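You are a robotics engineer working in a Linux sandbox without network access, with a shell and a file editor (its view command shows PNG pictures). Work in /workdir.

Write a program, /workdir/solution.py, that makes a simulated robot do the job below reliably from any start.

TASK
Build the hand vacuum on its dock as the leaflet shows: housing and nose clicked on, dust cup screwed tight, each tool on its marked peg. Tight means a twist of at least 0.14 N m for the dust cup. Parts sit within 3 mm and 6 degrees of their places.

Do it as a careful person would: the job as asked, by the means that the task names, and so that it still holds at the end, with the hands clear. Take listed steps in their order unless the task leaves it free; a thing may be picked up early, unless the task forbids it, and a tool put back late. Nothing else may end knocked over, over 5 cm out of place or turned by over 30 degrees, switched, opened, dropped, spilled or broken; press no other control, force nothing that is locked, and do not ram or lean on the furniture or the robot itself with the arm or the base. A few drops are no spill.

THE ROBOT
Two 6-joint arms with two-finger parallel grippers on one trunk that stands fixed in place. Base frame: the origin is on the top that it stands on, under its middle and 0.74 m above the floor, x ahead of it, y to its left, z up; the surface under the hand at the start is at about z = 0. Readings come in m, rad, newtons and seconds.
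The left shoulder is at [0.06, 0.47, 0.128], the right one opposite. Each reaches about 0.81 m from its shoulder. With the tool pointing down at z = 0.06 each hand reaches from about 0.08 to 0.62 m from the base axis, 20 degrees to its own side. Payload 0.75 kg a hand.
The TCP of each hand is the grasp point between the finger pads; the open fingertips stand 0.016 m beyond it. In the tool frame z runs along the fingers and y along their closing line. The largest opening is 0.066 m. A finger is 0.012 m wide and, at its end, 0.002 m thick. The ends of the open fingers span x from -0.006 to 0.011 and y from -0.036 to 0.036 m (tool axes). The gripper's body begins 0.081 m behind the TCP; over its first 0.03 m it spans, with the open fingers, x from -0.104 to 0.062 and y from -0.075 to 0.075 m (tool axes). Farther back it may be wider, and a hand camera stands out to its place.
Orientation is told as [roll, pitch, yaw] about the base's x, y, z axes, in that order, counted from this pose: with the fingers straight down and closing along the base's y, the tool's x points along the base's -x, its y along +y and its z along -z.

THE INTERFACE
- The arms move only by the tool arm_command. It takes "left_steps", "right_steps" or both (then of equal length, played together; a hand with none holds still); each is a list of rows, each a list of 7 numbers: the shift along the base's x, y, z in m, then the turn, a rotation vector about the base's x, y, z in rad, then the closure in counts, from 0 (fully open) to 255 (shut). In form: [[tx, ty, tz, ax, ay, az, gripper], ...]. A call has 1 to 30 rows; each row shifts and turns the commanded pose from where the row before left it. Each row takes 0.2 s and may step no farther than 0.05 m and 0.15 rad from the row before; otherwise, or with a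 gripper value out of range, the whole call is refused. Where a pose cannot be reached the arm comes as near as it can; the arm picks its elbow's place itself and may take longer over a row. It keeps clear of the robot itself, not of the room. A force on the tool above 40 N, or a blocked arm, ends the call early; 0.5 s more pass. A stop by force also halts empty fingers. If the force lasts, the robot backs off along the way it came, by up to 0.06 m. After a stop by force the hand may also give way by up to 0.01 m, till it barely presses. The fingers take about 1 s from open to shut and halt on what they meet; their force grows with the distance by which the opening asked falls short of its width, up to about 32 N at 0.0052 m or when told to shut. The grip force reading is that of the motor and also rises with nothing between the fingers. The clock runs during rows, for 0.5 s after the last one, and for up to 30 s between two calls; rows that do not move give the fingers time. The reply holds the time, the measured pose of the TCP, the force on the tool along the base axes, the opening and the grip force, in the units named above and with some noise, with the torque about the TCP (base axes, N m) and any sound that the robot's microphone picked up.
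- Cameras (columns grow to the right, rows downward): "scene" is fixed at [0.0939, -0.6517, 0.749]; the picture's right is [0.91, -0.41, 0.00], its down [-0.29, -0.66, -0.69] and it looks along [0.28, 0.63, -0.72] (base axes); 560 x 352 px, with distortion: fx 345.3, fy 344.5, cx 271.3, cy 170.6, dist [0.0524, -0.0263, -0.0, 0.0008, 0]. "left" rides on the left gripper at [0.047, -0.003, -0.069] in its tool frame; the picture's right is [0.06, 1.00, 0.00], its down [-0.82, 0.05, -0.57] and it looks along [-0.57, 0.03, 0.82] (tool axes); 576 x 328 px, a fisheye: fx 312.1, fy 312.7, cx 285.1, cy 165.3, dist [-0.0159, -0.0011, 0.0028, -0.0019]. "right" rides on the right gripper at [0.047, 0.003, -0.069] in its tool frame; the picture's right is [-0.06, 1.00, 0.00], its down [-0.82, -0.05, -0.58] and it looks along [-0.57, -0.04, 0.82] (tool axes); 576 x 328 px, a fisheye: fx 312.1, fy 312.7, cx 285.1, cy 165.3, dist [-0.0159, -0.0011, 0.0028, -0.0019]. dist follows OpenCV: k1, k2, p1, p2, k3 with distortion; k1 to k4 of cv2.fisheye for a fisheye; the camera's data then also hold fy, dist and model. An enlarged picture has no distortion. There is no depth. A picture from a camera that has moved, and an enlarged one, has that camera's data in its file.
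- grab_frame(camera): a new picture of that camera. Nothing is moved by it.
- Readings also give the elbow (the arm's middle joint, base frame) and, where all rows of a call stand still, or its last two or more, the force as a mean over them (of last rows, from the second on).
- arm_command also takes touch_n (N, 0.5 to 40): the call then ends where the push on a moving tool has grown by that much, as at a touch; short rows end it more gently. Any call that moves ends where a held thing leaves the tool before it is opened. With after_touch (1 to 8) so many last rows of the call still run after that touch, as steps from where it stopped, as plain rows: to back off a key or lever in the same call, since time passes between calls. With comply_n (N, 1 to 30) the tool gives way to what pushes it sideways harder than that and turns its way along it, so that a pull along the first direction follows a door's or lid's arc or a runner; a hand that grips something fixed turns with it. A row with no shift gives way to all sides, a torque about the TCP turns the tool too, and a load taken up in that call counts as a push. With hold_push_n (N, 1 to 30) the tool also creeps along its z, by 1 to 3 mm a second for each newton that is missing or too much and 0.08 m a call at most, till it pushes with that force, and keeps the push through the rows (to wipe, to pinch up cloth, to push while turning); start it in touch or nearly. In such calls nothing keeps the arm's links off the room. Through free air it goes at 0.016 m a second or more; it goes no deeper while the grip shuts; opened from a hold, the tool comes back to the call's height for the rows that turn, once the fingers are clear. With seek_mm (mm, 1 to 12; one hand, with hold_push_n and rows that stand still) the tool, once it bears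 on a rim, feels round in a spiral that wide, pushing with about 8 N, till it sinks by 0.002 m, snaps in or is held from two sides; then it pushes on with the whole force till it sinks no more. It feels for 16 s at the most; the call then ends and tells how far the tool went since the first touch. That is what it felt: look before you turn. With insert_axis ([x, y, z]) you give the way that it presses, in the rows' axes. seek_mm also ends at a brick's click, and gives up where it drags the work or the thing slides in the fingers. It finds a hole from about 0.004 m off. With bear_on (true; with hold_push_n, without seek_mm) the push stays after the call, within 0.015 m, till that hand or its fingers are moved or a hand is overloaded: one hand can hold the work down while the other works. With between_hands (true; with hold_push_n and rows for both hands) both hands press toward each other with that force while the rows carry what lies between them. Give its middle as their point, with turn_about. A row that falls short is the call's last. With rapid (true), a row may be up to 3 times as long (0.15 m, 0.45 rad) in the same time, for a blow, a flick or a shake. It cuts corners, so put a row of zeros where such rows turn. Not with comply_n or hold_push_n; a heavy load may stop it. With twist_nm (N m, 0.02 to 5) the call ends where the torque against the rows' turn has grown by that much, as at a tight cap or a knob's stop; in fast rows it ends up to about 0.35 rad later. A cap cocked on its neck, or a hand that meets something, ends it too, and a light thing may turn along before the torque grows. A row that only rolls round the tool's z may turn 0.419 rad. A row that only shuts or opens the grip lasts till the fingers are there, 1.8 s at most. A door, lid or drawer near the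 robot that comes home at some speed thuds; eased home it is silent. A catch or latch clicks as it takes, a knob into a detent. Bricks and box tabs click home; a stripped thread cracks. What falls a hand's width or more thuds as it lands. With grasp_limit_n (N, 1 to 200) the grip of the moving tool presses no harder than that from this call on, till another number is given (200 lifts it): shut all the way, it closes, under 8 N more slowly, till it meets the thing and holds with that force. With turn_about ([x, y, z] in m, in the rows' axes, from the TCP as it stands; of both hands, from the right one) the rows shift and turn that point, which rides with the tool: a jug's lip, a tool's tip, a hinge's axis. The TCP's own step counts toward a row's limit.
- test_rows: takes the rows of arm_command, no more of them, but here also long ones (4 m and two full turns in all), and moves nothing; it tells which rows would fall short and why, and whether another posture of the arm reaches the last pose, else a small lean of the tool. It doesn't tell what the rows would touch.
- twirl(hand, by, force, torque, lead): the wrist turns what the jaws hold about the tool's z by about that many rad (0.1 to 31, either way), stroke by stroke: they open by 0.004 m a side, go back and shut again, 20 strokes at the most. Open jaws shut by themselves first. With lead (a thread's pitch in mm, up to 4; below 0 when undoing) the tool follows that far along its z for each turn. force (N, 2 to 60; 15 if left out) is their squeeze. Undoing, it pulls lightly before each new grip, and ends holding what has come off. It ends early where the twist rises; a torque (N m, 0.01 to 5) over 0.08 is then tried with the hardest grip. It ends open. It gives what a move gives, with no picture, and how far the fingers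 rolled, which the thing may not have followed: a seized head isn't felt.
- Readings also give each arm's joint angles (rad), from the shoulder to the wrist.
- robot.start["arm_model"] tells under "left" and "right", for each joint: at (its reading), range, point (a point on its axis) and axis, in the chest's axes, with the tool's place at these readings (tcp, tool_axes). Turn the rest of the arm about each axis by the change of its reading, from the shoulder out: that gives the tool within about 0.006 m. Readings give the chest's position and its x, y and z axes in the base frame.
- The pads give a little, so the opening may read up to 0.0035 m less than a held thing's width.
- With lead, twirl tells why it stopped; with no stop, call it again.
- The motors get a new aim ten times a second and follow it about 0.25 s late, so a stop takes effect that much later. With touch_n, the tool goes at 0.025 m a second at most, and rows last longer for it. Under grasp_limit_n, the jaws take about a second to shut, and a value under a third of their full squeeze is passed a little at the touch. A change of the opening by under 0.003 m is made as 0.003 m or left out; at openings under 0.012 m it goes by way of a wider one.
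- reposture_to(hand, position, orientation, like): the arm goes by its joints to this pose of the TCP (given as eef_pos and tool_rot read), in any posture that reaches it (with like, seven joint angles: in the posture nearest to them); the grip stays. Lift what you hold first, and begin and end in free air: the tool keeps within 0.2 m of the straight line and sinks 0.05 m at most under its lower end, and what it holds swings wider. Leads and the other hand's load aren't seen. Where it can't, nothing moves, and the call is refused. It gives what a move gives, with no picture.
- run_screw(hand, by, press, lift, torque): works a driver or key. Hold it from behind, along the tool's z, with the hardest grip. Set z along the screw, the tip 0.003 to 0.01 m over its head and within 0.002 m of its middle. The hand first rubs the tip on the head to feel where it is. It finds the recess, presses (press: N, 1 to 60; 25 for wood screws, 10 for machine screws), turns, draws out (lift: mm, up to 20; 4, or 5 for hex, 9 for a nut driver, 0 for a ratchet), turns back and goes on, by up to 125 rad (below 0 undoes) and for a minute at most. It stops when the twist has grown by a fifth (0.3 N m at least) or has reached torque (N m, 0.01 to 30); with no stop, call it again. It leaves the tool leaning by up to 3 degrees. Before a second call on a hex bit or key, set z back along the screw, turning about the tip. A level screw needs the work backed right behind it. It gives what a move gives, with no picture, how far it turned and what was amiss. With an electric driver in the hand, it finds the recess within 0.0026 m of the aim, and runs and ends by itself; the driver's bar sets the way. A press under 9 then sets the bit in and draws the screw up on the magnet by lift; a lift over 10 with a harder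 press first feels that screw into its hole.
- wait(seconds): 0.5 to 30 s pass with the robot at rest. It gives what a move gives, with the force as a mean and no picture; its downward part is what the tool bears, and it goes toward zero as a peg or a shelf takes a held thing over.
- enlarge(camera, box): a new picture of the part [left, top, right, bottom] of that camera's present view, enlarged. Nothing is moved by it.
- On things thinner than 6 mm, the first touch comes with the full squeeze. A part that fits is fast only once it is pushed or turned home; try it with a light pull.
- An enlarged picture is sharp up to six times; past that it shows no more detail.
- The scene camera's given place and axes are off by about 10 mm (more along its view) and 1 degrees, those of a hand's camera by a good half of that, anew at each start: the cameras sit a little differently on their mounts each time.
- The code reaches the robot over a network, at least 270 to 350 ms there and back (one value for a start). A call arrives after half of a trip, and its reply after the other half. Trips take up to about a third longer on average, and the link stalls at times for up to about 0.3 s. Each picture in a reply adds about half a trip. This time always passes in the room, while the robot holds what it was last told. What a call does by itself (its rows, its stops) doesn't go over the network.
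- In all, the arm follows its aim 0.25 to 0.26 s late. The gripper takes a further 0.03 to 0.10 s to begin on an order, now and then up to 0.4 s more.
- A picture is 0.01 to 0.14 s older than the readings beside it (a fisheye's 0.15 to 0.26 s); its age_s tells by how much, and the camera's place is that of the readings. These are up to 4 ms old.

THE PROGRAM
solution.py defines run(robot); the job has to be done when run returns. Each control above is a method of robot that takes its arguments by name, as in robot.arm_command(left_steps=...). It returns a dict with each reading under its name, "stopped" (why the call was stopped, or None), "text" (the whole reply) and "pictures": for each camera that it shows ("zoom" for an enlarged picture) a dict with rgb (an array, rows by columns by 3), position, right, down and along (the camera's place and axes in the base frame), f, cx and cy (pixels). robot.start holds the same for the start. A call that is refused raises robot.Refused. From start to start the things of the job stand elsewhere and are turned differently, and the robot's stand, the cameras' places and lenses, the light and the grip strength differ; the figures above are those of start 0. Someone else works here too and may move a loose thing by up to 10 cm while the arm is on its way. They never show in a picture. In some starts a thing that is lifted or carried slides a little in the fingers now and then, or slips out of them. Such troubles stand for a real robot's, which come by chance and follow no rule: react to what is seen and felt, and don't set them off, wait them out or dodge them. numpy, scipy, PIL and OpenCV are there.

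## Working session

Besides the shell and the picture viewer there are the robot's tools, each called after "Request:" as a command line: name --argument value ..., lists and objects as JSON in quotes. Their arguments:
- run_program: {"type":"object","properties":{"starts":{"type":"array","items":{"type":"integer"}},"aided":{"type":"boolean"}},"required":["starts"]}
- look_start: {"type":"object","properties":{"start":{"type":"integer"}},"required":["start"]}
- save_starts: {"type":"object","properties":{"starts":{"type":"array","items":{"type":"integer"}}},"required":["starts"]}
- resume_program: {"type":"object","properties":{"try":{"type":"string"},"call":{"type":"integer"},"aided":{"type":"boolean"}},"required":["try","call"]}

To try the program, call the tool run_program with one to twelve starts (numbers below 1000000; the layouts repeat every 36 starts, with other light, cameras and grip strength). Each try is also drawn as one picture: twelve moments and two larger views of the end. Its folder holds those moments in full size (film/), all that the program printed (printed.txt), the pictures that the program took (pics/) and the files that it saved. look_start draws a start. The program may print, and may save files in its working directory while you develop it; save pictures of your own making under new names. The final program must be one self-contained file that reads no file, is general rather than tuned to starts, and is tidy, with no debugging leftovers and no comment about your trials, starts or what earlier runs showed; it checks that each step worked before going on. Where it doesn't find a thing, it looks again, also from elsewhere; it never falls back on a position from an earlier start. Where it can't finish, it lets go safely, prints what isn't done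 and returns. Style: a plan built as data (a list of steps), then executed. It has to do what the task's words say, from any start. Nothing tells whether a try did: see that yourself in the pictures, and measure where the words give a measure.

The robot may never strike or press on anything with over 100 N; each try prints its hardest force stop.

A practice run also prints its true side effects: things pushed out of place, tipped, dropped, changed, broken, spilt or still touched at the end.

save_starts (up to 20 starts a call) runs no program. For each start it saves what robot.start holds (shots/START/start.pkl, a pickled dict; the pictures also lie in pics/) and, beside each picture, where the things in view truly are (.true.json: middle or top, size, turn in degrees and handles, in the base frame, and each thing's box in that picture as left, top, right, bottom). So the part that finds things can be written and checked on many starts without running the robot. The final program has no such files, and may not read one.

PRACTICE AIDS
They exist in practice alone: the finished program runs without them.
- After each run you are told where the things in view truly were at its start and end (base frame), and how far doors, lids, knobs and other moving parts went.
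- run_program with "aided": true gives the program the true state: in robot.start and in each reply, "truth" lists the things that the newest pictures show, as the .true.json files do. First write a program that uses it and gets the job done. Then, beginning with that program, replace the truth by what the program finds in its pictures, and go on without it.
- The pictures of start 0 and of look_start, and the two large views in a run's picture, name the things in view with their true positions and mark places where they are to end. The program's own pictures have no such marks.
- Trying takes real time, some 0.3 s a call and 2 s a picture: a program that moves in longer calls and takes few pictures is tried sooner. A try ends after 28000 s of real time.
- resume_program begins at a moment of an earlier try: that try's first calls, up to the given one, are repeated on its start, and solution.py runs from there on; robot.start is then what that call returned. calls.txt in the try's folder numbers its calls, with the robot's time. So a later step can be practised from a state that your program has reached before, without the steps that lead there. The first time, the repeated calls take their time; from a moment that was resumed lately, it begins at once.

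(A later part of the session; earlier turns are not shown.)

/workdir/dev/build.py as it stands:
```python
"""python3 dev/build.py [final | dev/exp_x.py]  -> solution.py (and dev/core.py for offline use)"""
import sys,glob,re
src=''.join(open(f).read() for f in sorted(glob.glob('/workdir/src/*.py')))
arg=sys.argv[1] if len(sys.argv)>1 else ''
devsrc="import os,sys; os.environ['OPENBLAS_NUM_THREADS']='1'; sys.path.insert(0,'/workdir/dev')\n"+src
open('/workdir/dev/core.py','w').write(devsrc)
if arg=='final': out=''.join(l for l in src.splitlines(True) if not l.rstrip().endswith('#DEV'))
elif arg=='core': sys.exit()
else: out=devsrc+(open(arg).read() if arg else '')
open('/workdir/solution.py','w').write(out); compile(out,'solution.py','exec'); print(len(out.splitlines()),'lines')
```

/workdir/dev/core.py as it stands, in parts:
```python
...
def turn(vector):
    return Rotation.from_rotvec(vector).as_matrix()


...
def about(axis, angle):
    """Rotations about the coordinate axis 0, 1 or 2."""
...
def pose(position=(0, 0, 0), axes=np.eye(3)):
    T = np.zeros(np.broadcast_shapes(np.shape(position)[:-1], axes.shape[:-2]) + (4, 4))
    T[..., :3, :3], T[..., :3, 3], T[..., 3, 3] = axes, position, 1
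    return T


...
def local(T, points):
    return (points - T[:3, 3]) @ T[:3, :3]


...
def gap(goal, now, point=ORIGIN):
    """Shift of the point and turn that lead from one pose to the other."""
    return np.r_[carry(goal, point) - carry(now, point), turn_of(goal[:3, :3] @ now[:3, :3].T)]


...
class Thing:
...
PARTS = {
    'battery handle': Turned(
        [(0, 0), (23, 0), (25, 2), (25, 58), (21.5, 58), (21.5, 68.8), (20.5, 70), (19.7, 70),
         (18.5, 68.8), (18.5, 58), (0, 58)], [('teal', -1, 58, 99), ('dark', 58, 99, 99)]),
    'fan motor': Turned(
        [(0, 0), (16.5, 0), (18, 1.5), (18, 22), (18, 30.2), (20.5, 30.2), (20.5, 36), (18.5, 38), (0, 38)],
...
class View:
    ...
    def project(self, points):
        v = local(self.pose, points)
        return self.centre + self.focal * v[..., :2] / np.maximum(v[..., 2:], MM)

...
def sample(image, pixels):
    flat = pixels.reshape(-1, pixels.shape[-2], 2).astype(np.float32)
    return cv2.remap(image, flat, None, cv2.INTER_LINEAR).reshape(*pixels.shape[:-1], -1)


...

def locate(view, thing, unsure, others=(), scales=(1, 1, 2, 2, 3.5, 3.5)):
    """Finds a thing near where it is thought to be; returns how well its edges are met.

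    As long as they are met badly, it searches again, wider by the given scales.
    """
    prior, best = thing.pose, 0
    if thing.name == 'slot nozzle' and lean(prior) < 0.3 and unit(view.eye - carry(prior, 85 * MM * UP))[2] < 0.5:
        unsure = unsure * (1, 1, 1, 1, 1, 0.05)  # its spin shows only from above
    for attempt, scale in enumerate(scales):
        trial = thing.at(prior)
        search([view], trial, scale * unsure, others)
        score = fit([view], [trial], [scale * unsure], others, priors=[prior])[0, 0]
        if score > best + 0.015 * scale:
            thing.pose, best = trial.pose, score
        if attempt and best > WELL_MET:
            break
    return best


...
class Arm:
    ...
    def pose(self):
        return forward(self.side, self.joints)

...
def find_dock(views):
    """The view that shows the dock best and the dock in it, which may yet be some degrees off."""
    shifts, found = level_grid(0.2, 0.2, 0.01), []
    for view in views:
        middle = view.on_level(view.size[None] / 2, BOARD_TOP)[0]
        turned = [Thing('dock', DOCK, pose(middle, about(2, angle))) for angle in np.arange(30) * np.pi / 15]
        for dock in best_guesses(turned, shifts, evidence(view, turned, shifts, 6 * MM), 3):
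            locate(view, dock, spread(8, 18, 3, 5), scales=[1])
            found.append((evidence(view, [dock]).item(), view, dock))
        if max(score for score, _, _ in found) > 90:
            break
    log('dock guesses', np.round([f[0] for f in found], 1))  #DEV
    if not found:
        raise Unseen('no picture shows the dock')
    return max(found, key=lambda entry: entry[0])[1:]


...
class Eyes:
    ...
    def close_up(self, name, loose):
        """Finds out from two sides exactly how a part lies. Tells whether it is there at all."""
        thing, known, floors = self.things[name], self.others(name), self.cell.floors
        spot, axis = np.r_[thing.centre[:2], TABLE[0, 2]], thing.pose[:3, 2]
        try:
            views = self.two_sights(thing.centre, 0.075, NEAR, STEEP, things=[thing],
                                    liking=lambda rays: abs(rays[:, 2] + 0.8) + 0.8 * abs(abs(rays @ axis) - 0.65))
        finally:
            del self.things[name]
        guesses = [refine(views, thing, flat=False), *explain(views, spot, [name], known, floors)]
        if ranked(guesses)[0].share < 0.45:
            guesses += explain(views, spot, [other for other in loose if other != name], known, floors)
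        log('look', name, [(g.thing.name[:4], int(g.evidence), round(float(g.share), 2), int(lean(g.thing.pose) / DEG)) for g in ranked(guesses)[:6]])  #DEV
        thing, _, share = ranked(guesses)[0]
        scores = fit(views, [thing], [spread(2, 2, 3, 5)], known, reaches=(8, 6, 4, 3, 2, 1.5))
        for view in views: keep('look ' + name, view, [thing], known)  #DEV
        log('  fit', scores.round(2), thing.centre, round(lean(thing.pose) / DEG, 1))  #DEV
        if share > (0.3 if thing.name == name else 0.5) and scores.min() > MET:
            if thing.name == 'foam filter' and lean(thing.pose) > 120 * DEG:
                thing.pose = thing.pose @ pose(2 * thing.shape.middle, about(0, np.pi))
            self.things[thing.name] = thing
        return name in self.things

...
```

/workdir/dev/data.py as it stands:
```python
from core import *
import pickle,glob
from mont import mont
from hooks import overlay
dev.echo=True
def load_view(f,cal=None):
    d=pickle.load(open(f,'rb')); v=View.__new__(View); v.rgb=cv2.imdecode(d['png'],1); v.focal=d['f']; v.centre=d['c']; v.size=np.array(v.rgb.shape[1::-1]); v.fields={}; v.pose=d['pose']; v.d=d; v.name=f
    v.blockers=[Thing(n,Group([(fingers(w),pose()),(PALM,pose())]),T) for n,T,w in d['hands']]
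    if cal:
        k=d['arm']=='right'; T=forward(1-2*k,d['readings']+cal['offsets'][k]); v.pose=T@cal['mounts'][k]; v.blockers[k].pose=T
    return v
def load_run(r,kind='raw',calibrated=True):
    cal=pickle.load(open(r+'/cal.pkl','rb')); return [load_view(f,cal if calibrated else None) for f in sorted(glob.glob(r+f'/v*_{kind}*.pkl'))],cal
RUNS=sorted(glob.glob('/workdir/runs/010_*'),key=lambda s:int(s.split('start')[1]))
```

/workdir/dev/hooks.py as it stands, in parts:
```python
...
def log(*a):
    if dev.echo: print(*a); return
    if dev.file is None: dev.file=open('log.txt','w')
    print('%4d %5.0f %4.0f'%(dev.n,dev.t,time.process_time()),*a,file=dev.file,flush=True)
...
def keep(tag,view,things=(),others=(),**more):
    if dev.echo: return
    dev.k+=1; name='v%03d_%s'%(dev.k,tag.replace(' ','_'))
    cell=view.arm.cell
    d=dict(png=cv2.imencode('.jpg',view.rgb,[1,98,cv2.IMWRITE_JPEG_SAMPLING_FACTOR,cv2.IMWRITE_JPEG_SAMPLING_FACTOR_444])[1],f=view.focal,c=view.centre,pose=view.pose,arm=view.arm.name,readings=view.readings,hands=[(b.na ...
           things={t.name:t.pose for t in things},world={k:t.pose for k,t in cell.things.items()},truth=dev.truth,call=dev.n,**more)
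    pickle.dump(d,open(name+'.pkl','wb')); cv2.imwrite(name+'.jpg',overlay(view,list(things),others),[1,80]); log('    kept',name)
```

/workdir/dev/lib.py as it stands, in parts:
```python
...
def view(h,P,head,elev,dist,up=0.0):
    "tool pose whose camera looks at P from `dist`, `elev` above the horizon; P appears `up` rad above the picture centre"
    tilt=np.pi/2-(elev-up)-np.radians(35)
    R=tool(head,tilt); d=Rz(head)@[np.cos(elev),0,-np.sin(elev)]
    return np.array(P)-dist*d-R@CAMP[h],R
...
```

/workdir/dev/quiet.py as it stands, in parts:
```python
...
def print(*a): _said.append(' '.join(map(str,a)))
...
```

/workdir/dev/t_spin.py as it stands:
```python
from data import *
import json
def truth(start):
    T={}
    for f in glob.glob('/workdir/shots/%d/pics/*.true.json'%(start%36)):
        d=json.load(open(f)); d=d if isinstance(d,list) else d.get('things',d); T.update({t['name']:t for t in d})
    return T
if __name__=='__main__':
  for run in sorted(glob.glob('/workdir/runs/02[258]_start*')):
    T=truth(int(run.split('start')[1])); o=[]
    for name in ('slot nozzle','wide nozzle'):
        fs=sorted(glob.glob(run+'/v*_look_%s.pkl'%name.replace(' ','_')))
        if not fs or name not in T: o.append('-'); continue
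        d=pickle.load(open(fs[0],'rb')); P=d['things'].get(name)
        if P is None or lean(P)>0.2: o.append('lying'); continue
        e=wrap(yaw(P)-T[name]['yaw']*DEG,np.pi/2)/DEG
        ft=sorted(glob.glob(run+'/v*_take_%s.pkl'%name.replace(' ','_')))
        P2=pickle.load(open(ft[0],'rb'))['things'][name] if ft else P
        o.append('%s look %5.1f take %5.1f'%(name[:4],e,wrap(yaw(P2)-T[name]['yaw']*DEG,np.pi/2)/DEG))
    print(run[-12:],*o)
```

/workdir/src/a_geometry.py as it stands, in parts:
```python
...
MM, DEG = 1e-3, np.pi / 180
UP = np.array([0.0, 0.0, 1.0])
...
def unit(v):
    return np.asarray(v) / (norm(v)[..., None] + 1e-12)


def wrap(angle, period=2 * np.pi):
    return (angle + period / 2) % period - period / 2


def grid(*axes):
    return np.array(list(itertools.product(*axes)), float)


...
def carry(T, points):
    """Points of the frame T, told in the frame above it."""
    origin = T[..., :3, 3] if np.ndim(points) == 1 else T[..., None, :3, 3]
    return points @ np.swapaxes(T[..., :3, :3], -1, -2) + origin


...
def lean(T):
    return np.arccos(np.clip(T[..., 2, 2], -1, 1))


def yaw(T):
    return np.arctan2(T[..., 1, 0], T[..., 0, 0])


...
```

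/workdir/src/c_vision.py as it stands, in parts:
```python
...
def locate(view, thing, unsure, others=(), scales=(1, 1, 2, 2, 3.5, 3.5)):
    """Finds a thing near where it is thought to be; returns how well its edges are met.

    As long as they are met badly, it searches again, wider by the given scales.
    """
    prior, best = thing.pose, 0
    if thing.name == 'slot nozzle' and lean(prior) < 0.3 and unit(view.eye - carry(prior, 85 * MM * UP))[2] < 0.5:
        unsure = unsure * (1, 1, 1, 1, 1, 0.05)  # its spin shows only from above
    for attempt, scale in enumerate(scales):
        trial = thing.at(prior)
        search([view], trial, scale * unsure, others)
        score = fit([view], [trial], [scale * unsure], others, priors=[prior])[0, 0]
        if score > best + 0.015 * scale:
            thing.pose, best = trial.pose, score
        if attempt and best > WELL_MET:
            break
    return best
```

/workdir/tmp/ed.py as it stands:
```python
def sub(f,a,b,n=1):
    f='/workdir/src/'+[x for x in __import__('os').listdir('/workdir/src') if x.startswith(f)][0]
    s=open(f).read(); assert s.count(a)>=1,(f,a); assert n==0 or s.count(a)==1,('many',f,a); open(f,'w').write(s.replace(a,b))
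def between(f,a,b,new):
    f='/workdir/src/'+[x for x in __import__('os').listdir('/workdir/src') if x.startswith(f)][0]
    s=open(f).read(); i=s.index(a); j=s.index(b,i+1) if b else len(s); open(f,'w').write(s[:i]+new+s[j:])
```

View /workdir/tmp/a.png

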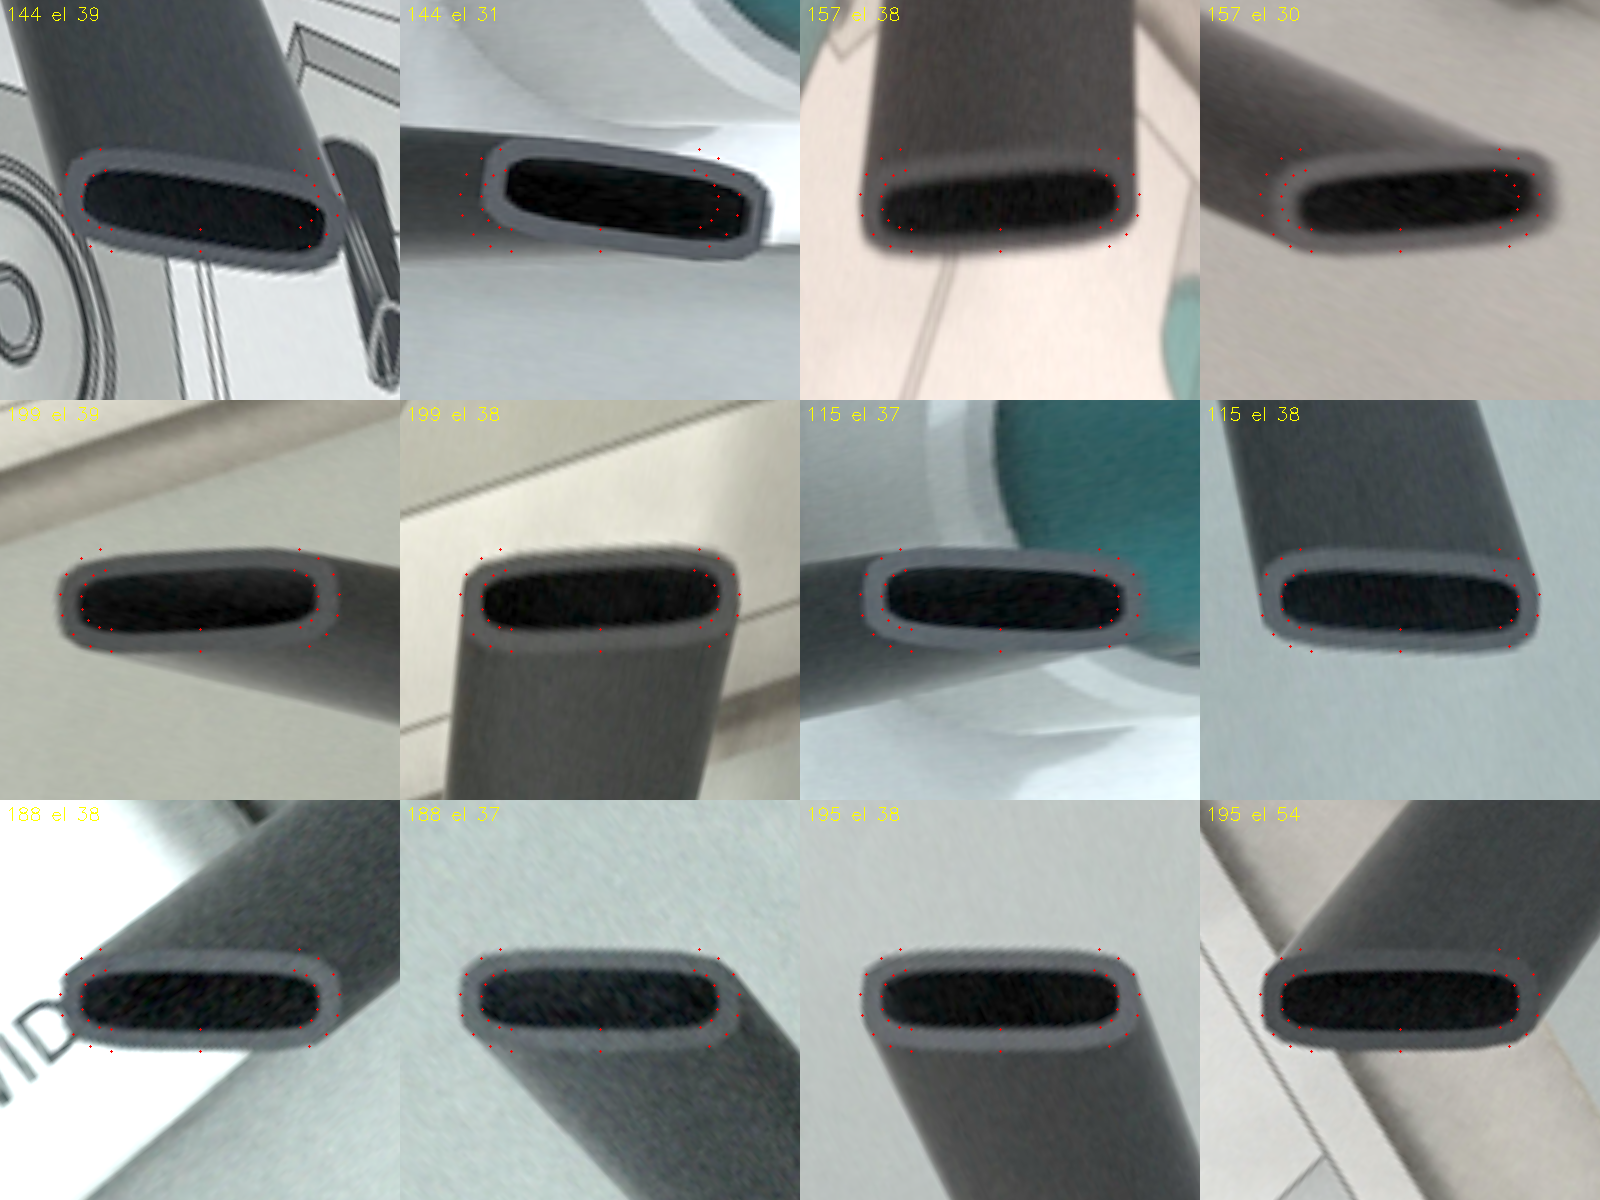

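```bash
cd /workdir/dev && cat > t_tip2.py <<'E'
from t_spin import *
def mouth_turn(view, thing):
    radius, height, stretch = thing.shape.rings[4] / MM
    across, along = np.arange(-radius - 5, radius + 5, 0.2), np.arange(-stretch - radius - 6, stretch + radius + 6, 0.2)
    spots = grid(across, along, [height]).reshape(len(across), -1, 3) * MM
    grey = cv2.GaussianBlur(sample(view.rgb.astype(np.float32), view.project(carry(thing.pose, spots))).sum(2), (0, 0), 1.5)
    area = 25 * radius * (4 * stretch + np.pi * radius)
    dark = (grey < np.sort(grey.ravel())[[int(area/2), int(1.6*area)]].mean()).astype(np.uint8)
    _, labels, stats, _ = cv2.connectedComponentsWithStats(dark)
    mouth = spots[labels == 1 + stats[1:, 4].argmax()][:, :2]
    (xx, xy), (_, yy) = np.cov(mouth.T)
    return -0.5 * np.arctan2(2 * xy, yy - xx), len(mouth) / area, np.sqrt(np.linalg.eigvalsh(np.cov(mouth.T)))/MM/(radius,radius+stretch)
if __name__=='__main__':
 for name in ('slot nozzle','wide nozzle'):
  E=[]
  for run in sorted(glob.glob('/workdir/runs/02[258]_start*')):
    T=truth(int(run.split('start')[1])); o=[]
    if name not in T: continue
    for f in sorted(glob.glob(run+'/v*_look_%s.pkl'%name.replace(' ','_')))[:2]:
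        v=load_view(f); P=v.d['things'].get(name)
        if P is None or lean(P)>0.2: continue
        t=Thing(name,PARTS[name],P); a,share,sd=mouth_turn(v,t)
        e0=wrap(yaw(P)-T[name]['yaw']*DEG,np.pi/2)/DEG
        o.append('was %5.1f now %5.1f area %.2f sd %s el %.0f |'%(e0,e0+a/DEG,share,sd.round(2),np.degrees(np.arcsin(unit(v.eye-carry(P,UP*t.shape.height))[2])))); E.append((e0,e0+a/DEG))
    if o: print(run[-3:],name[:4],*o)
  print(np.std(E,0),np.abs(E).max(0))
E
python3 t_tip2.py
```

```text
113 slot was   0.4 now   0.4 area 0.94 sd [0.53 0.54] el 38 | was   0.4 now   0.3 area 0.94 sd [0.53 0.54] el 46 |
114 slot was  -0.3 now   0.6 area 0.87 sd [0.5  0.53] el 37 | was  -0.3 now   0.5 area 0.92 sd [0.52 0.53] el 38 |
115 slot was   2.9 now   0.8 area 0.89 sd [0.51 0.53] el 37 | was   2.9 now   0.5 area 0.89 sd [0.51 0.53] el 38 |
120 slot was  -1.6 now  -0.3 area 0.95 sd [0.53 0.54] el 37 | was  -1.6 now   0.2 area 0.91 sd [0.52 0.54] el 37 |
133 slot was   1.2 now   0.6 area 0.91 sd [0.52 0.53] el 39 | was   1.2 now   0.8 area 0.91 sd [0.52 0.53] el 38 |
134 slot was  -0.9 now  -0.6 area 0.91 sd [0.52 0.53] el 38 | was  -0.9 now  -0.5 area 0.91 sd [0.52 0.53] el 37 |
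135 slot was   2.3 now   1.0 area 0.94 sd [0.53 0.54] el 39 | was   2.3 now   1.6 area 0.90 sd [0.52 0.53] el 30 |
136 slot was  -1.8 now  -0.3 area 0.87 sd [0.51 0.52] el 30 | was  -1.8 now  -0.5 area 0.79 sd [0.46 0.52] el 29 |
137 slot was  -2.3 now  -1.2 area 0.89 sd [0.51 0.53] el 37 | was  -2.3 now  -1.1 area 0.90 sd [0.51 0.53] el 46 |
140 slot was  -1.0 now  -0.3 area 0.92 sd [0.52 0.54] el 37 | was  -1.0 now   0.2 area 0.92 sd [0.52 0.54] el 38 |
143 slot was   0.2 now   0.3 area 0.84 sd [0.49 0.52] el 30 | was   0.2 now  -0.1 area 0.87 sd [0.5  0.53] el 31 |
144 slot was   8.1 now  -0.6 area 0.96 sd [0.54 0.54] el 39 | was   8.1 now  -0.1 area 0.95 sd [0.53 0.55] el 31 |
145 slot was  -0.7 now  -0.6 area 0.90 sd [0.52 0.53] el 46 | was  -0.7 now  -0.5 area 0.89 sd [0.51 0.53] el 30 |
147 slot was   1.2 now  -0.6 area 0.93 sd [0.53 0.54] el 38 | was   1.2 now   0.2 area 0.92 sd [0.52 0.54] el 38 |
148 slot was   1.1 now  -0.0 area 0.92 sd [0.53 0.53] el 38 | was   1.1 now  -0.0 area 0.89 sd [0.51 0.53] el 45 |
152 slot was   0.1 now  -0.1 area 0.89 sd [0.51 0.53] el 37 | was   0.1 now  -0.3 area 0.90 sd [0.51 0.54] el 37 |
153 slot was   2.1 now  -0.1 area 0.93 sd [0.53 0.54] el 38 | was   2.1 now   0.5 area 0.93 sd [0.53 0.54] el 38 |
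154 slot was   1.1 now  -0.1 area 0.92 sd [0.52 0.53] el 47 | was   1.1 now  -0.0 area 0.85 sd [0.5  0.52] el 22 |
155 slot was  -1.8 now  -0.8 area 0.86 sd [0.5  0.53] el 46 | was  -1.8 now  -0.5 area 0.89 sd [0.51 0.53] el 38 |
157 slot was  -5.1 now  -0.7 area 0.88 sd [0.51 0.53] el 38 | was  -5.1 now  -0.9 area 0.86 sd [0.5  0.52] el 30 |
158 slot was  -0.4 now   0.9 area 0.90 sd [0.51 0.54] el 38 | was  -0.4 now   0.5 area 0.91 sd [0.52 0.53] el 38 |
159 slot was   0.7 now  -0.1 area 0.89 sd [0.52 0.53] el 38 | was   0.7 now   0.3 area 0.93 sd [0.53 0.54] el 54 |
160 slot was   2.0 now  -0.1 area 0.89 sd [0.51 0.53] el 38 | was   2.0 now   0.4 area 0.85 sd [0.5  0.52] el 30 |
165 slot was   0.6 now  -0.2 area 0.89 sd [0.52 0.52] el 30 | was   0.6 now  -0.2 area 0.94 sd [0.54 0.54] el 38 |
166 slot was  -0.8 now  -0.8 area 0.90 sd [0.52 0.54] el 38 | was  -0.8 now  -0.2 area 0.90 sd [0.52 0.53] el 37 |
175 slot was  -1.1 now  -0.5 area 0.89 sd [0.51 0.54] el 38 | was  -1.1 now  -0.4 area 0.87 sd [0.5  0.53] el 37 |
181 slot was  -1.0 now  -0.6 area 0.89 sd [0.51 0.52] el 37 | was  -1.0 now  -0.8 area 0.91 sd [0.52 0.53] el 38 |
182 slot was   0.9 now   0.2 area 0.84 sd [0.49 0.52] el 38 | was   0.9 now   0.9 area 0.90 sd [0.52 0.53] el 37 |
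183 slot was   1.5 now  -0.8 area 0.90 sd [0.51 0.53] el 38 | was   1.5 now  -0.3 area 0.92 sd [0.52 0.54] el 38 |
186 slot was   1.9 now   0.5 area 0.87 sd [0.51 0.52] el 38 | was   1.9 now   0.3 area 0.78 sd [0.46 0.52] el 37 |
188 slot was   0.3 now  -0.1 area 0.88 sd [0.51 0.53] el 38 | was   0.3 now  -0.2 area 0.89 sd [0.51 0.54] el 37 |
194 slot was  -0.2 now   0.2 area 0.88 sd [0.5  0.53] el 38 | was  -0.2 now   0.4 area 0.89 sd [0.51 0.53] el 38 |
195 slot was  -0.0 now  -0.0 area 0.86 sd [0.5  0.53] el 38 | was  -0.0 now   0.2 area 0.93 sd [0.53 0.54] el 54 |
199 slot was  -3.6 now  -1.1 area 0.93 sd [0.53 0.54] el 39 | was  -3.6 now  -0.8 area 0.91 sd [0.52 0.54] el 38 |
[2.16   0.5592] [8.1323 1.5626]
113 wide was  -0.6 now   2.4 area 0.94 sd [0.63 0.47] el 41 | was  -0.6 now   0.2 area 1.09 sd [0.64 0.53] el 41 |
114 wide was   0.7 now   0.1 area 1.00 sd [0.67 0.5 ] el 41 | was   0.7 now  -0.0 area 1.09 sd [0.65 0.52] el 41 |
120 wide was   0.2 now   0.4 area 1.05 sd [0.61 0.53] el 42 | was   0.2 now   0.6 area 1.09 sd [0.65 0.52] el 49 |
133 wide was   0.2 now   0.9 area 1.10 sd [0.64 0.53] el 49 | was   0.2 now   0.7 area 1.09 sd [0.64 0.53] el 42 |
134 wide was  -2.1 now  -0.8 area 1.11 sd [0.64 0.54] el 49 | was  -2.1 now  -1.2 area 1.08 sd [0.65 0.52] el 41 |
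137 wide was  -0.9 now  -1.0 area 1.06 sd [0.65 0.51] el 41 | was  -0.9 now  -0.8 area 1.10 sd [0.65 0.53] el 41 |
140 wide was   0.7 now   0.6 area 1.13 sd [0.64 0.54] el 42 | was   0.7 now   3.0 area 0.94 sd [0.63 0.47] el 49 |
143 wide was   0.7 now  -0.2 area 1.12 sd [0.64 0.54] el 34 | was   0.7 now   2.0 area 0.95 sd [0.63 0.48] el 49 |
144 wide was  -0.2 now  -1.8 area 0.96 sd [0.63 0.48] el 34 | was  -0.2 now  -0.0 area 1.10 sd [0.64 0.53] el 42 |
145 wide was  -1.5 now  -0.6 area 1.09 sd [0.64 0.53] el 41 | was  -1.5 now  -0.9 area 1.07 sd [0.63 0.53] el 56 |
147 wide was   0.6 now   0.6 area 1.03 sd [0.67 0.51] el 42 | was   0.6 now   0.5 area 1.07 sd [0.64 0.52] el 49 |
148 wide was  -0.1 now  -1.1 area 0.98 sd [0.66 0.5 ] el 42 | was  -0.1 now   0.2 area 1.03 sd [0.63 0.51] el 42 |
152 wide was  -0.3 now  -0.0 area 1.06 sd [0.63 0.53] el 42 | was  -0.3 now   0.4 area 1.07 sd [0.66 0.52] el 49 |
153 wide was  -0.8 now  -3.5 area 0.92 sd [0.62 0.47] el 42 | was  -0.8 now   1.3 area 0.98 sd [0.63 0.48] el 42 |
154 wide was  -0.7 now  -0.6 area 1.08 sd [0.63 0.53] el 49 | was  -0.7 now  -0.4 area 1.11 sd [0.65 0.53] el 41 |
155 wide was  -1.3 now  -0.4 area 1.03 sd [0.64 0.5 ] el 34 | was  -1.3 now  -1.3 area 1.11 sd [0.65 0.53] el 42 |
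157 wide was   0.2 now   1.5 area 0.85 sd [0.7  0.49] el 42 | was   0.2 now  -0.0 area 1.04 sd [0.64 0.51] el 41 |
158 wide was  -0.3 now  -0.3 area 1.03 sd [0.69 0.5 ] el 49 | was  -0.3 now   0.5 area 1.00 sd [0.63 0.5 ] el 42 |
159 wide was  -0.7 now  -0.5 area 1.06 sd [0.63 0.53] el 41 | was  -0.7 now  -0.2 area 1.07 sd [0.66 0.52] el 49 |
160 wide was  -1.4 now  -0.3 area 1.09 sd [0.64 0.53] el 41 | was  -1.4 now  -0.0 area 1.06 sd [0.66 0.51] el 42 |
165 wide was  -0.6 now  -0.1 area 1.07 sd [0.66 0.51] el 42 | was  -0.6 now   2.4 area 0.99 sd [0.64 0.49] el 34 |
168 wide was  -5.0 now  -1.3 area 1.02 sd [0.63 0.51] el 43 | was  -5.0 now   6.4 area 1.19 sd [1.11 0.45] el 36 |
181 wide was  -1.0 now  -1.0 area 1.11 sd [0.65 0.53] el 42 | was  -1.0 now  -1.0 area 1.12 sd [0.65 0.53] el 49 |
183 wide was   0.2 now   0.3 area 1.09 sd [0.64 0.53] el 50 | was   0.2 now   0.2 area 1.08 sd [0.64 0.53] el 50 |
186 wide was  -0.5 now  -0.1 area 1.11 sd [0.64 0.54] el 49 | was  -0.5 now   0.4 area 1.03 sd [0.64 0.5 ] el 42 |
188 wide was   0.3 now   0.8 area 1.22 sd [0.76 0.51] el 49 | was   0.3 now   1.3 area 0.97 sd [0.63 0.49] el 41 |
194 wide was  -0.4 now  -4.2 area 0.89 sd [0.6  0.47] el 42 | was  -0.4 now   0.0 area 1.08 sd [0.63 0.54] el 49 |
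195 wide was  -0.8 now  -0.5 area 1.00 sd [0.61 0.51] el 41 | was  -0.8 now  -0.4 area 1.08 sd [0.66 0.52] el 49 |
[1.1112 1.4704] [5.0107 6.4017]
```

```bash
cd /workdir/tmp && python3 - <<'E'
from ed import *
sub('c','''def locate(view, thing, unsure, others=(), scales=(1, 1, 2, 2, 3.5, 3.5)):
''','''def align_mouth(view, thing):
    """Turns the slot nozzle as its black mouth lies, if the view shows that. Its outline hardly tells its turn."""
    spots = grid(*[np.arange(-70, 70) * 0.2] * 2, [85]).reshape(140, 140, 3) * MM
    if thing.name != 'slot nozzle' or unit(local(thing.pose, view.eye) - spots[70, 70])[2] < 0.3:
        return
    grey = sample(view.rgb.astype(np.float32), view.project(carry(thing.pose, spots))).sum(2)
    grey = cv2.GaussianBlur(grey, (0, 0), 1.5)
    count, blobs = cv2.connectedComponents(np.uint8(grey < np.percentile(grey, (5, 20)).mean()))
    for mouth in (spots[blobs == k, :2] for k in range(1, count) if np.sum(blobs == k) > 1200):
        variances, axes = np.linalg.eigh(np.cov(mouth.T))
        log('    mouth', (np.sqrt(variances) / MM).round(2), round(wrap(np.arctan2(-axes[0, 1], axes[1, 1]), np.pi) / DEG, 1))  #DEV
        if (abs(np.sqrt(variances) / MM - (1.25, 5.05)) < (0.2, 0.3)).all():
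            thing.pose = thing.pose @ pose(axes=about(2, wrap(np.arctan2(-axes[0, 1], axes[1, 1]), np.pi)))


def locate(view, thing, unsure, others=(), scales=(1, 1, 2, 2, 3.5, 3.5)):
''')
E
cd /workdir; python3 dev/build.py core; cd dev; cat > t_tip3.py <<'E'
from t_spin import *
import core
L=[]; core.log=lambda *a: L.append(a)
name='slot nozzle'
for run in sorted(glob.glob('/workdir/runs/02[258]_start*')):
    o=[]
    for f in sorted(glob.glob(run+'/v*_slot_nozzle.pkl')):
        v=load_view(f); P=v.d['things'].get(name)
        if P is None: continue
        t=Thing(name,PARTS[name],P); L.clear(); align_mouth(v,t); el=np.degrees(np.arcsin(unit(local(P,v.eye)-UP*.085)[2]))
        if el<17.5: continue
        k=f.split('/')[-1].split('_')[1][0]+('L' if lean(P)>.3 else '')
        if t.pose is P: o.append('%s:NO(el%.0f %s)'%(k,el,' '.join(str(a[1]) for a in L)))
        elif k[0] in 'os': o.append('%s:%.1f>%.1f'%(k,*[wrap(yaw(Q)-yaw(v.d['world']['dock']),np.pi)/DEG for Q in (P,t.pose)]))
        elif k[0]!='l': o.append('%s:%+.1f'%(k,gap(t.pose,P)[3:]@P[:3,2]/DEG))
    print(run[-3:],*o)
E
python3 t_tip3.py
```

```text
110
113 o:-0.4>-0.6 s:-0.4>-0.8
114 o:2.1>2.3 s:2.1>2.0
115 o:-2.4>-2.9 s:-2.4>-2.6 o:-2.0>-2.7 s:-2.0>-2.4 o:-1.9>-2.8 s:-1.9>-2.2
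120 o:2.8>2.7 s:2.8>3.0
133 o:-1.6>-1.4 s:-1.6>-1.0 o:-1.4>-1.4 s:-1.4>-1.3 o:0.1>-0.8 s:0.1>-1.4
134 o:0.2>0.4 s:0.2>0.4
135 o:-1.5>-1.7 s:-1.5>-2.4
136 o:1.0>1.3 s:1.0>1.3 o:0.9>1.6 s:0.9>1.2
137 o:1.8>2.0 s:1.8>1.4
140 o:2.4>2.6 s:2.4>2.4
143 o:0.5>0.9 s:0.5>0.8
144 o:-1.1>-0.5 s:-1.1>-0.0
145 o:1.2>0.3 s:1.2>0.6
147 o:0.6>-0.3 s:0.6>-0.8
148 o:-0.5>-0.7 s:-0.5>-0.6
152 o:0.5>-0.1 s:0.5>0.0
153 o:-2.3>-4.2 s:-2.3>-4.0
154 s:-0.0>-1.4 o:-1.1>-1.5 s:-1.1>-1.3
155 o:-0.6>0.8 s:-0.6>0.9 o:-0.6>1.1 s:-0.6>1.0
157 o:0.5>3.2 s:0.5>3.2
158 o:-0.3>1.4 s:-0.3>1.4 o:0.1>1.2 s:0.1>1.4 o:-0.1>1.6 s:-0.1>1.6 o:0.2>1.2 s:0.2>1.4
159 o:0.3>-0.4 s:0.3>0.1
160 o:-1.6>-2.7 s:-1.6>-2.2
165 o:-0.2>-0.1 s:-0.2>-0.2
166 o:0.8>1.3 s:0.8>1.2 o:1.1>1.2 s:1.1>1.0
168
175 o:2.2>2.3 s:2.2>2.1
181 o:-0.3>0.4 s:-0.3>0.2
182 o:0.3>-0.2 s:0.3>-1.2 o:0.4>-0.3 s:0.4>-0.4
183 t:-2.6 o:0.5>-0.1 s:0.5>-0.2 o:-0.1>-0.1 s:-0.1>-0.3 o:0.3>-0.0 s:0.3>-0.5
186 o:1.5>-0.2 s:1.5>-0.5
188 o:-3.1>-6.4 s:-3.1>-6.5 o:-3.9>-6.2 s:-3.9>-5.7 o:-4.3>-6.2 s:-4.3>-6.4
194 o:-1.2>0.1 s:-1.2>0.3 o:-1.1>0.0 s:-1.1>-0.1 o:-2.3>0.2 s:-2.3>0.3 o:0.9>0.3 s:0.9>0.9
195 o:1.3>0.8 s:1.3>1.0
199 o:0.3>1.3 s:0.3>1.2
```

```bash
cd /workdir/tmp && python3 - <<'E'
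from ed import *
between('c','def align_mouth(view, thing):','def locate(','''def align_mouth(view, thing):
    """Turns the slot nozzle as its black mouth lies, if the view shows that."""
    if thing.name != 'slot nozzle' or unit(local(thing.pose, view.eye) - thing.shape.height * UP)[2] < 0.3:
        return
    spots = grid(*[np.arange(-70, 70) * 0.2 * MM] * 2, [thing.shape.height]).reshape(140, 140, 3)
    grey = sample(view.rgb.astype(np.float32), view.project(carry(thing.pose, spots))).sum(2)
    grey = cv2.GaussianBlur(grey, (0, 0), 1.5)
    count, blobs = cv2.connectedComponents(np.uint8(grey < np.percentile(grey, (5, 20)).mean()))
    for mouth in (spots[blobs == k, :2] for k in range(1, count) if np.sum(blobs == k) > 1200):
        variances, axes = np.linalg.eigh(np.cov(mouth.T))
        angle = wrap(np.arctan2(-axes[0, 1], axes[1, 1]), np.pi)
        log('    mouth', (np.sqrt(variances) / MM).round(2), round(angle / DEG, 1))  #DEV
        if (abs(np.sqrt(variances) / MM - (1.25, 5.05)) < (0.2, 0.3)).all():
            thing.pose = thing.pose @ pose(axes=about(2, angle))


''')
sub('c',"""    if thing.name == 'slot nozzle' and lean(prior) < 0.3 and unit(view.eye - carry(prior, 85 * MM * UP))[2] < 0.5:
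        unsure = unsure * (1, 1, 1, 1, 1, 0.05)  # its spin shows only from above
""","""    if thing.name == 'slot nozzle' and lean(prior) < 0.3:
        unsure = unsure * (1, 1, 1, 1, 1, 0.05)  # its outline hardly tells how it is turned
""")
sub('c',"""            break
    return best
""","""            break
    align_mouth(view, thing)
    return best
""")
sub('i',"""        for view in views: keep('look ' + name, view, [thing], known)  #DEV
""","""        for view in views:
            align_mouth(view, thing)
        for view in views: keep('look ' + name, view, [thing], known)  #DEV
""")
E
cd /workdir; grep -n -A22 "^def align_mouth" src/c_vision.py | head -30
F='follow\|kept\|checkpoint\|  spot\|stops so far\|settle\|    right \[\|    left \['
grep -v "$F" runs/028_start165/log.txt | grep -B14 -A9 "TROUBLE" | cut -c1-190 | head -90
```

```text
242:def align_mouth(view, thing):
243-    """Turns the slot nozzle as its black mouth lies, if the view shows that."""
244-    if thing.name != 'slot nozzle' or unit(local(thing.pose, view.eye) - thing.shape.height * UP)[2] < 0.3:
245-        return
246-    spots = grid(*[np.arange(-70, 70) * 0.2 * MM] * 2, [thing.shape.height]).reshape(140, 140, 3)
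247-    grey = sample(view.rgb.astype(np.float32), view.project(carry(thing.pose, spots))).sum(2)
248-    grey = cv2.GaussianBlur(grey, (0, 0), 1.5)
249-    count, blobs = cv2.connectedComponents(np.uint8(grey < np.percentile(grey, (5, 20)).mean()))
250-    for mouth in (spots[blobs == k, :2] for k in range(1, count) if np.sum(blobs == k) > 1200):
251-        variances, axes = np.linalg.eigh(np.cov(mouth.T))
252-        angle = wrap(np.arctan2(-axes[0, 1], axes[1, 1]), np.pi)
253-        log('    mouth', (np.sqrt(variances) / MM).round(2), round(angle / DEG, 1))  #DEV
254-        if (abs(np.sqrt(variances) / MM - (1.25, 5.05)) < (0.2, 0.3)).all():
255-            thing.pose = thing.pose @ pose(axes=about(2, angle))
256-
257-
258-def locate(view, thing, unsure, others=(), scales=(1, 1, 2, 2, 3.5, 3.5)):
259-    """Finds a thing near where it is thought to be; returns how well its edges are met.
260-
261-    As long as they are met badly, it searches again, wider by the given scales.
262-    """
263-    prior, best = thing.pose, 0
264-    if thing.name == 'slot nozzle' and lean(prior) < 0.3:
 128   275   68   shut 0.0484 for 0.05 32.7
 130   278   68   in hand 0.41 moved [ 1.3 -0.4 -3.   0.5 -0.5 -0.5] width 0.0484
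 130   278   68   over 0.05
 135   291   71   in hand 0.33 moved [ 0.  -0.  -0.3 -0.  -0.3  0. ] width 0.0484
 135   291   71   compare [[0.33, 0.42], [0.0, 0.43]] base moved [-0.5  1.4 -0.7] lean 0.2
 135   291   71    error [ 0.5 -1.7 49. ] lean 0.0 yaw 59.9
 136   296   71     sink 39.5 off [-1.7 -0.3 37.8 -0.2 -0.  -0.8] [ 0.32 -1.33 -0.09 -0.01  0.   -0.03]
 137   298   71     sink 28.9 off [-0.7 -0.2 28.   0.3  0.4  0.1] [-0.63  0.89  0.48  0.03 -0.05 -0.03]
 138   300   71     sink 18.2 off [ 0.1  0.  18.   0.  -0.   0. ] [ 0.23 -0.47  0.69  0.05  0.    0.  ]
 139   301   71     sink 7.6 off [-0.4 -1.   8.5 -0.1 -0.  -0.3] [ 0.27 -0.62  0.7  -0.02 -0.02  0.03]
 140   303   71     sink -3.0 off [ 1.1 -2.2  2.3 -0.5 -0.4 -0.2] [-1.5   1.07  5.39  0.12  0.11  0.01]
 141   305   71   short 2.3 
 145   308   72   compare [[0.33, 0.47], [0.05, 0.55]] base moved [ 0.   1.4 -0.6] lean 0.2
 145   308   72    error [ 1.9 -3.8  3.5] lean 0.5 yaw 59.7
 145   308   72 ##### TROUBLE the motor housing does not sit in its place
 145   308   72    at [('carry_out', 2172), ('put', 2314), ('put_on', 2340), ('inspect', 2366)]
 145   308   72   !! reset left
 151   320   73 dock again [[0.56 0.56]] [ 1.2 -1.4  0.3  0.   0.   0. ]
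 156   332   74   compare [[0.45, 0.45], [0.57, 0.59]] base moved [-0.1  0.2 -0.4] lean 0.4
 156   332   74    error [0.1 0.  1.1] lean 0.5 yaw -0.0
 156   332   74 ===== click the motor housing home
 156   332   74   grip motor housing left 25 0.13
 159   340   74 reach motor housing left score 0.45 share 0.49 [ 1.4 -1.5  1.1  0.3 -0.3  0. ]
 164   349   74   shut 0.0418 for 0.044 33.1
--
 247   503   85     sink 27.9 off [ 0.4  0.3 28.6 -0.2 -0.   0.1] [ 1.24  1.91  0.77 -0.07  0.02 -0.02]
 248   505   85     sink 17.6 off [-0.2  0.1 17.2 -0.3  0.3 -0.3] [0.65 1.18 0.42 0.   0.04 0.01]
 249   506   85     sink 7.3 off [ 0.  -0.1  7.8 -0.4  0.1  0.2] [ 0.85  2.07  0.6  -0.07 -0.01 -0.06]
 250   508   85     sink -3.0 off [ 0.2  0.8  1.7  0.   0.1 -0.1] [ 1.11  0.92  3.88 -0.14  0.01  0.02]
 251   510   85   short 1.7 
 255   513   85   compare [[0.63, 0.5], [0.45, 0.42]] base moved [ 0.5 -0.2  0.9] lean 0.3
 255   513   85    error [-0.1  0.7  0. ] lean 0.1 yaw 19.8
 255   513   85 ===== put the dust cup on the motor housing
 256   517   85   !! reset right
 261   528   86 look dust cup [('dust', 59, 0.86, 89), ('dust', 59, 0.86, 89), ('dust', 59, 0.86, 89), ('dust', 32, 0.46, 83), ('dust', 31, 0.46, 87), ('dust', 7, 0.11, 110)]
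 261   528   87   fit [[0.56 0.43]] [ 0.1944 -0.3542  0.0372] 89.8
 261   528   87 plan 1.02 right tilt 45 direct
 264   535   87 reach dust cup right score 0.48 share 0.61 [-0.6 -1.3 -0.   0.1  0.   0.3]
 266   539   87   !! arm_command None {'right hand out of reach, approached as far as the arm can': "row 3 (row 3: the arm would meet the robot's body; short by 0.007 m and 0.0 rad)"}
 268   542   87 ##### TROUBLE something holds the right arm back
 270   545   87   !! reset right
 275   556   88 dock again [[0.57 0.57]] [ 0.2  0.3 -0.2 -0.2  0.2 -0. ]
 280   567   89   compare [[0.5, 0.54], [0.56, 0.51]] base moved [ 0.7  1.6 -0.1] lean 0.3
 280   567   89    error [-0.1  0.9  0.1] lean 0.2 yaw -0.0
 280   567   89 ===== put the dust cup on the motor housing
 285   582   90 look dust cup [('dust', 61, 0.88, 89), ('dust', 61, 0.88, 89), ('dust', 60, 0.86, 90), ('dust', 32, 0.46, 89), ('dust', 32, 0.46, 87), ('dust', 7, 0.1, 74)]
 285   582   90   fit [[0.53 0.49]] [ 0.1981 -0.3526  0.0374] 89.8
 285   582   90 plan 0.9 right tilt 45 direct
 288   589   91 reach dust cup right score 0.51 share 0.62 [ 0.1 -1.4 -0.2  0.2  0.1  0.2]
 290   592   91   !! arm_command None {'right hand out of reach, approached as far as the arm can': "row 2 (row 2: the arm would meet the robot's body; short by 0.003 m and 0.0 rad)"}
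 292   596   91 ##### TROUBLE something holds the right arm back
 294   599   91   !! reset right
 299   609   91 dock again [[0.58 0.58]] [-0.5 -1.7  0.3 -0.1  0.2 -0.1]
 304   620   92   compare [[0.5, 0.51], [0.52, 0.51]] base moved [0.1 1.3 0.5] lean 0.3
 304   620   93    error [-0.2  1.   0.1] lean 0.2 yaw -0.0
 304   620   93 ===== put the dust cup on the motor housing
 309   636   94 look dust cup [('dust', 63, 0.91, 89), ('dust', 62, 0.93, 89), ('dust', 62, 0.89, 88), ('dust', 31, 0.44, 82), ('dust', 26, 0.36, 87), ('dust', 4, 0.07, 94)]
 309   636   94   fit [[0.57 0.43]] [ 0.1968 -0.3533  0.0368] 89.7
 309   636   94 plan 1.25 right tilt 45 direct
 312   643   94 reach dust cup right score 0.5 share 0.63 [-0.6 -1.2 -0.2  0.1  0.   0.3]
```

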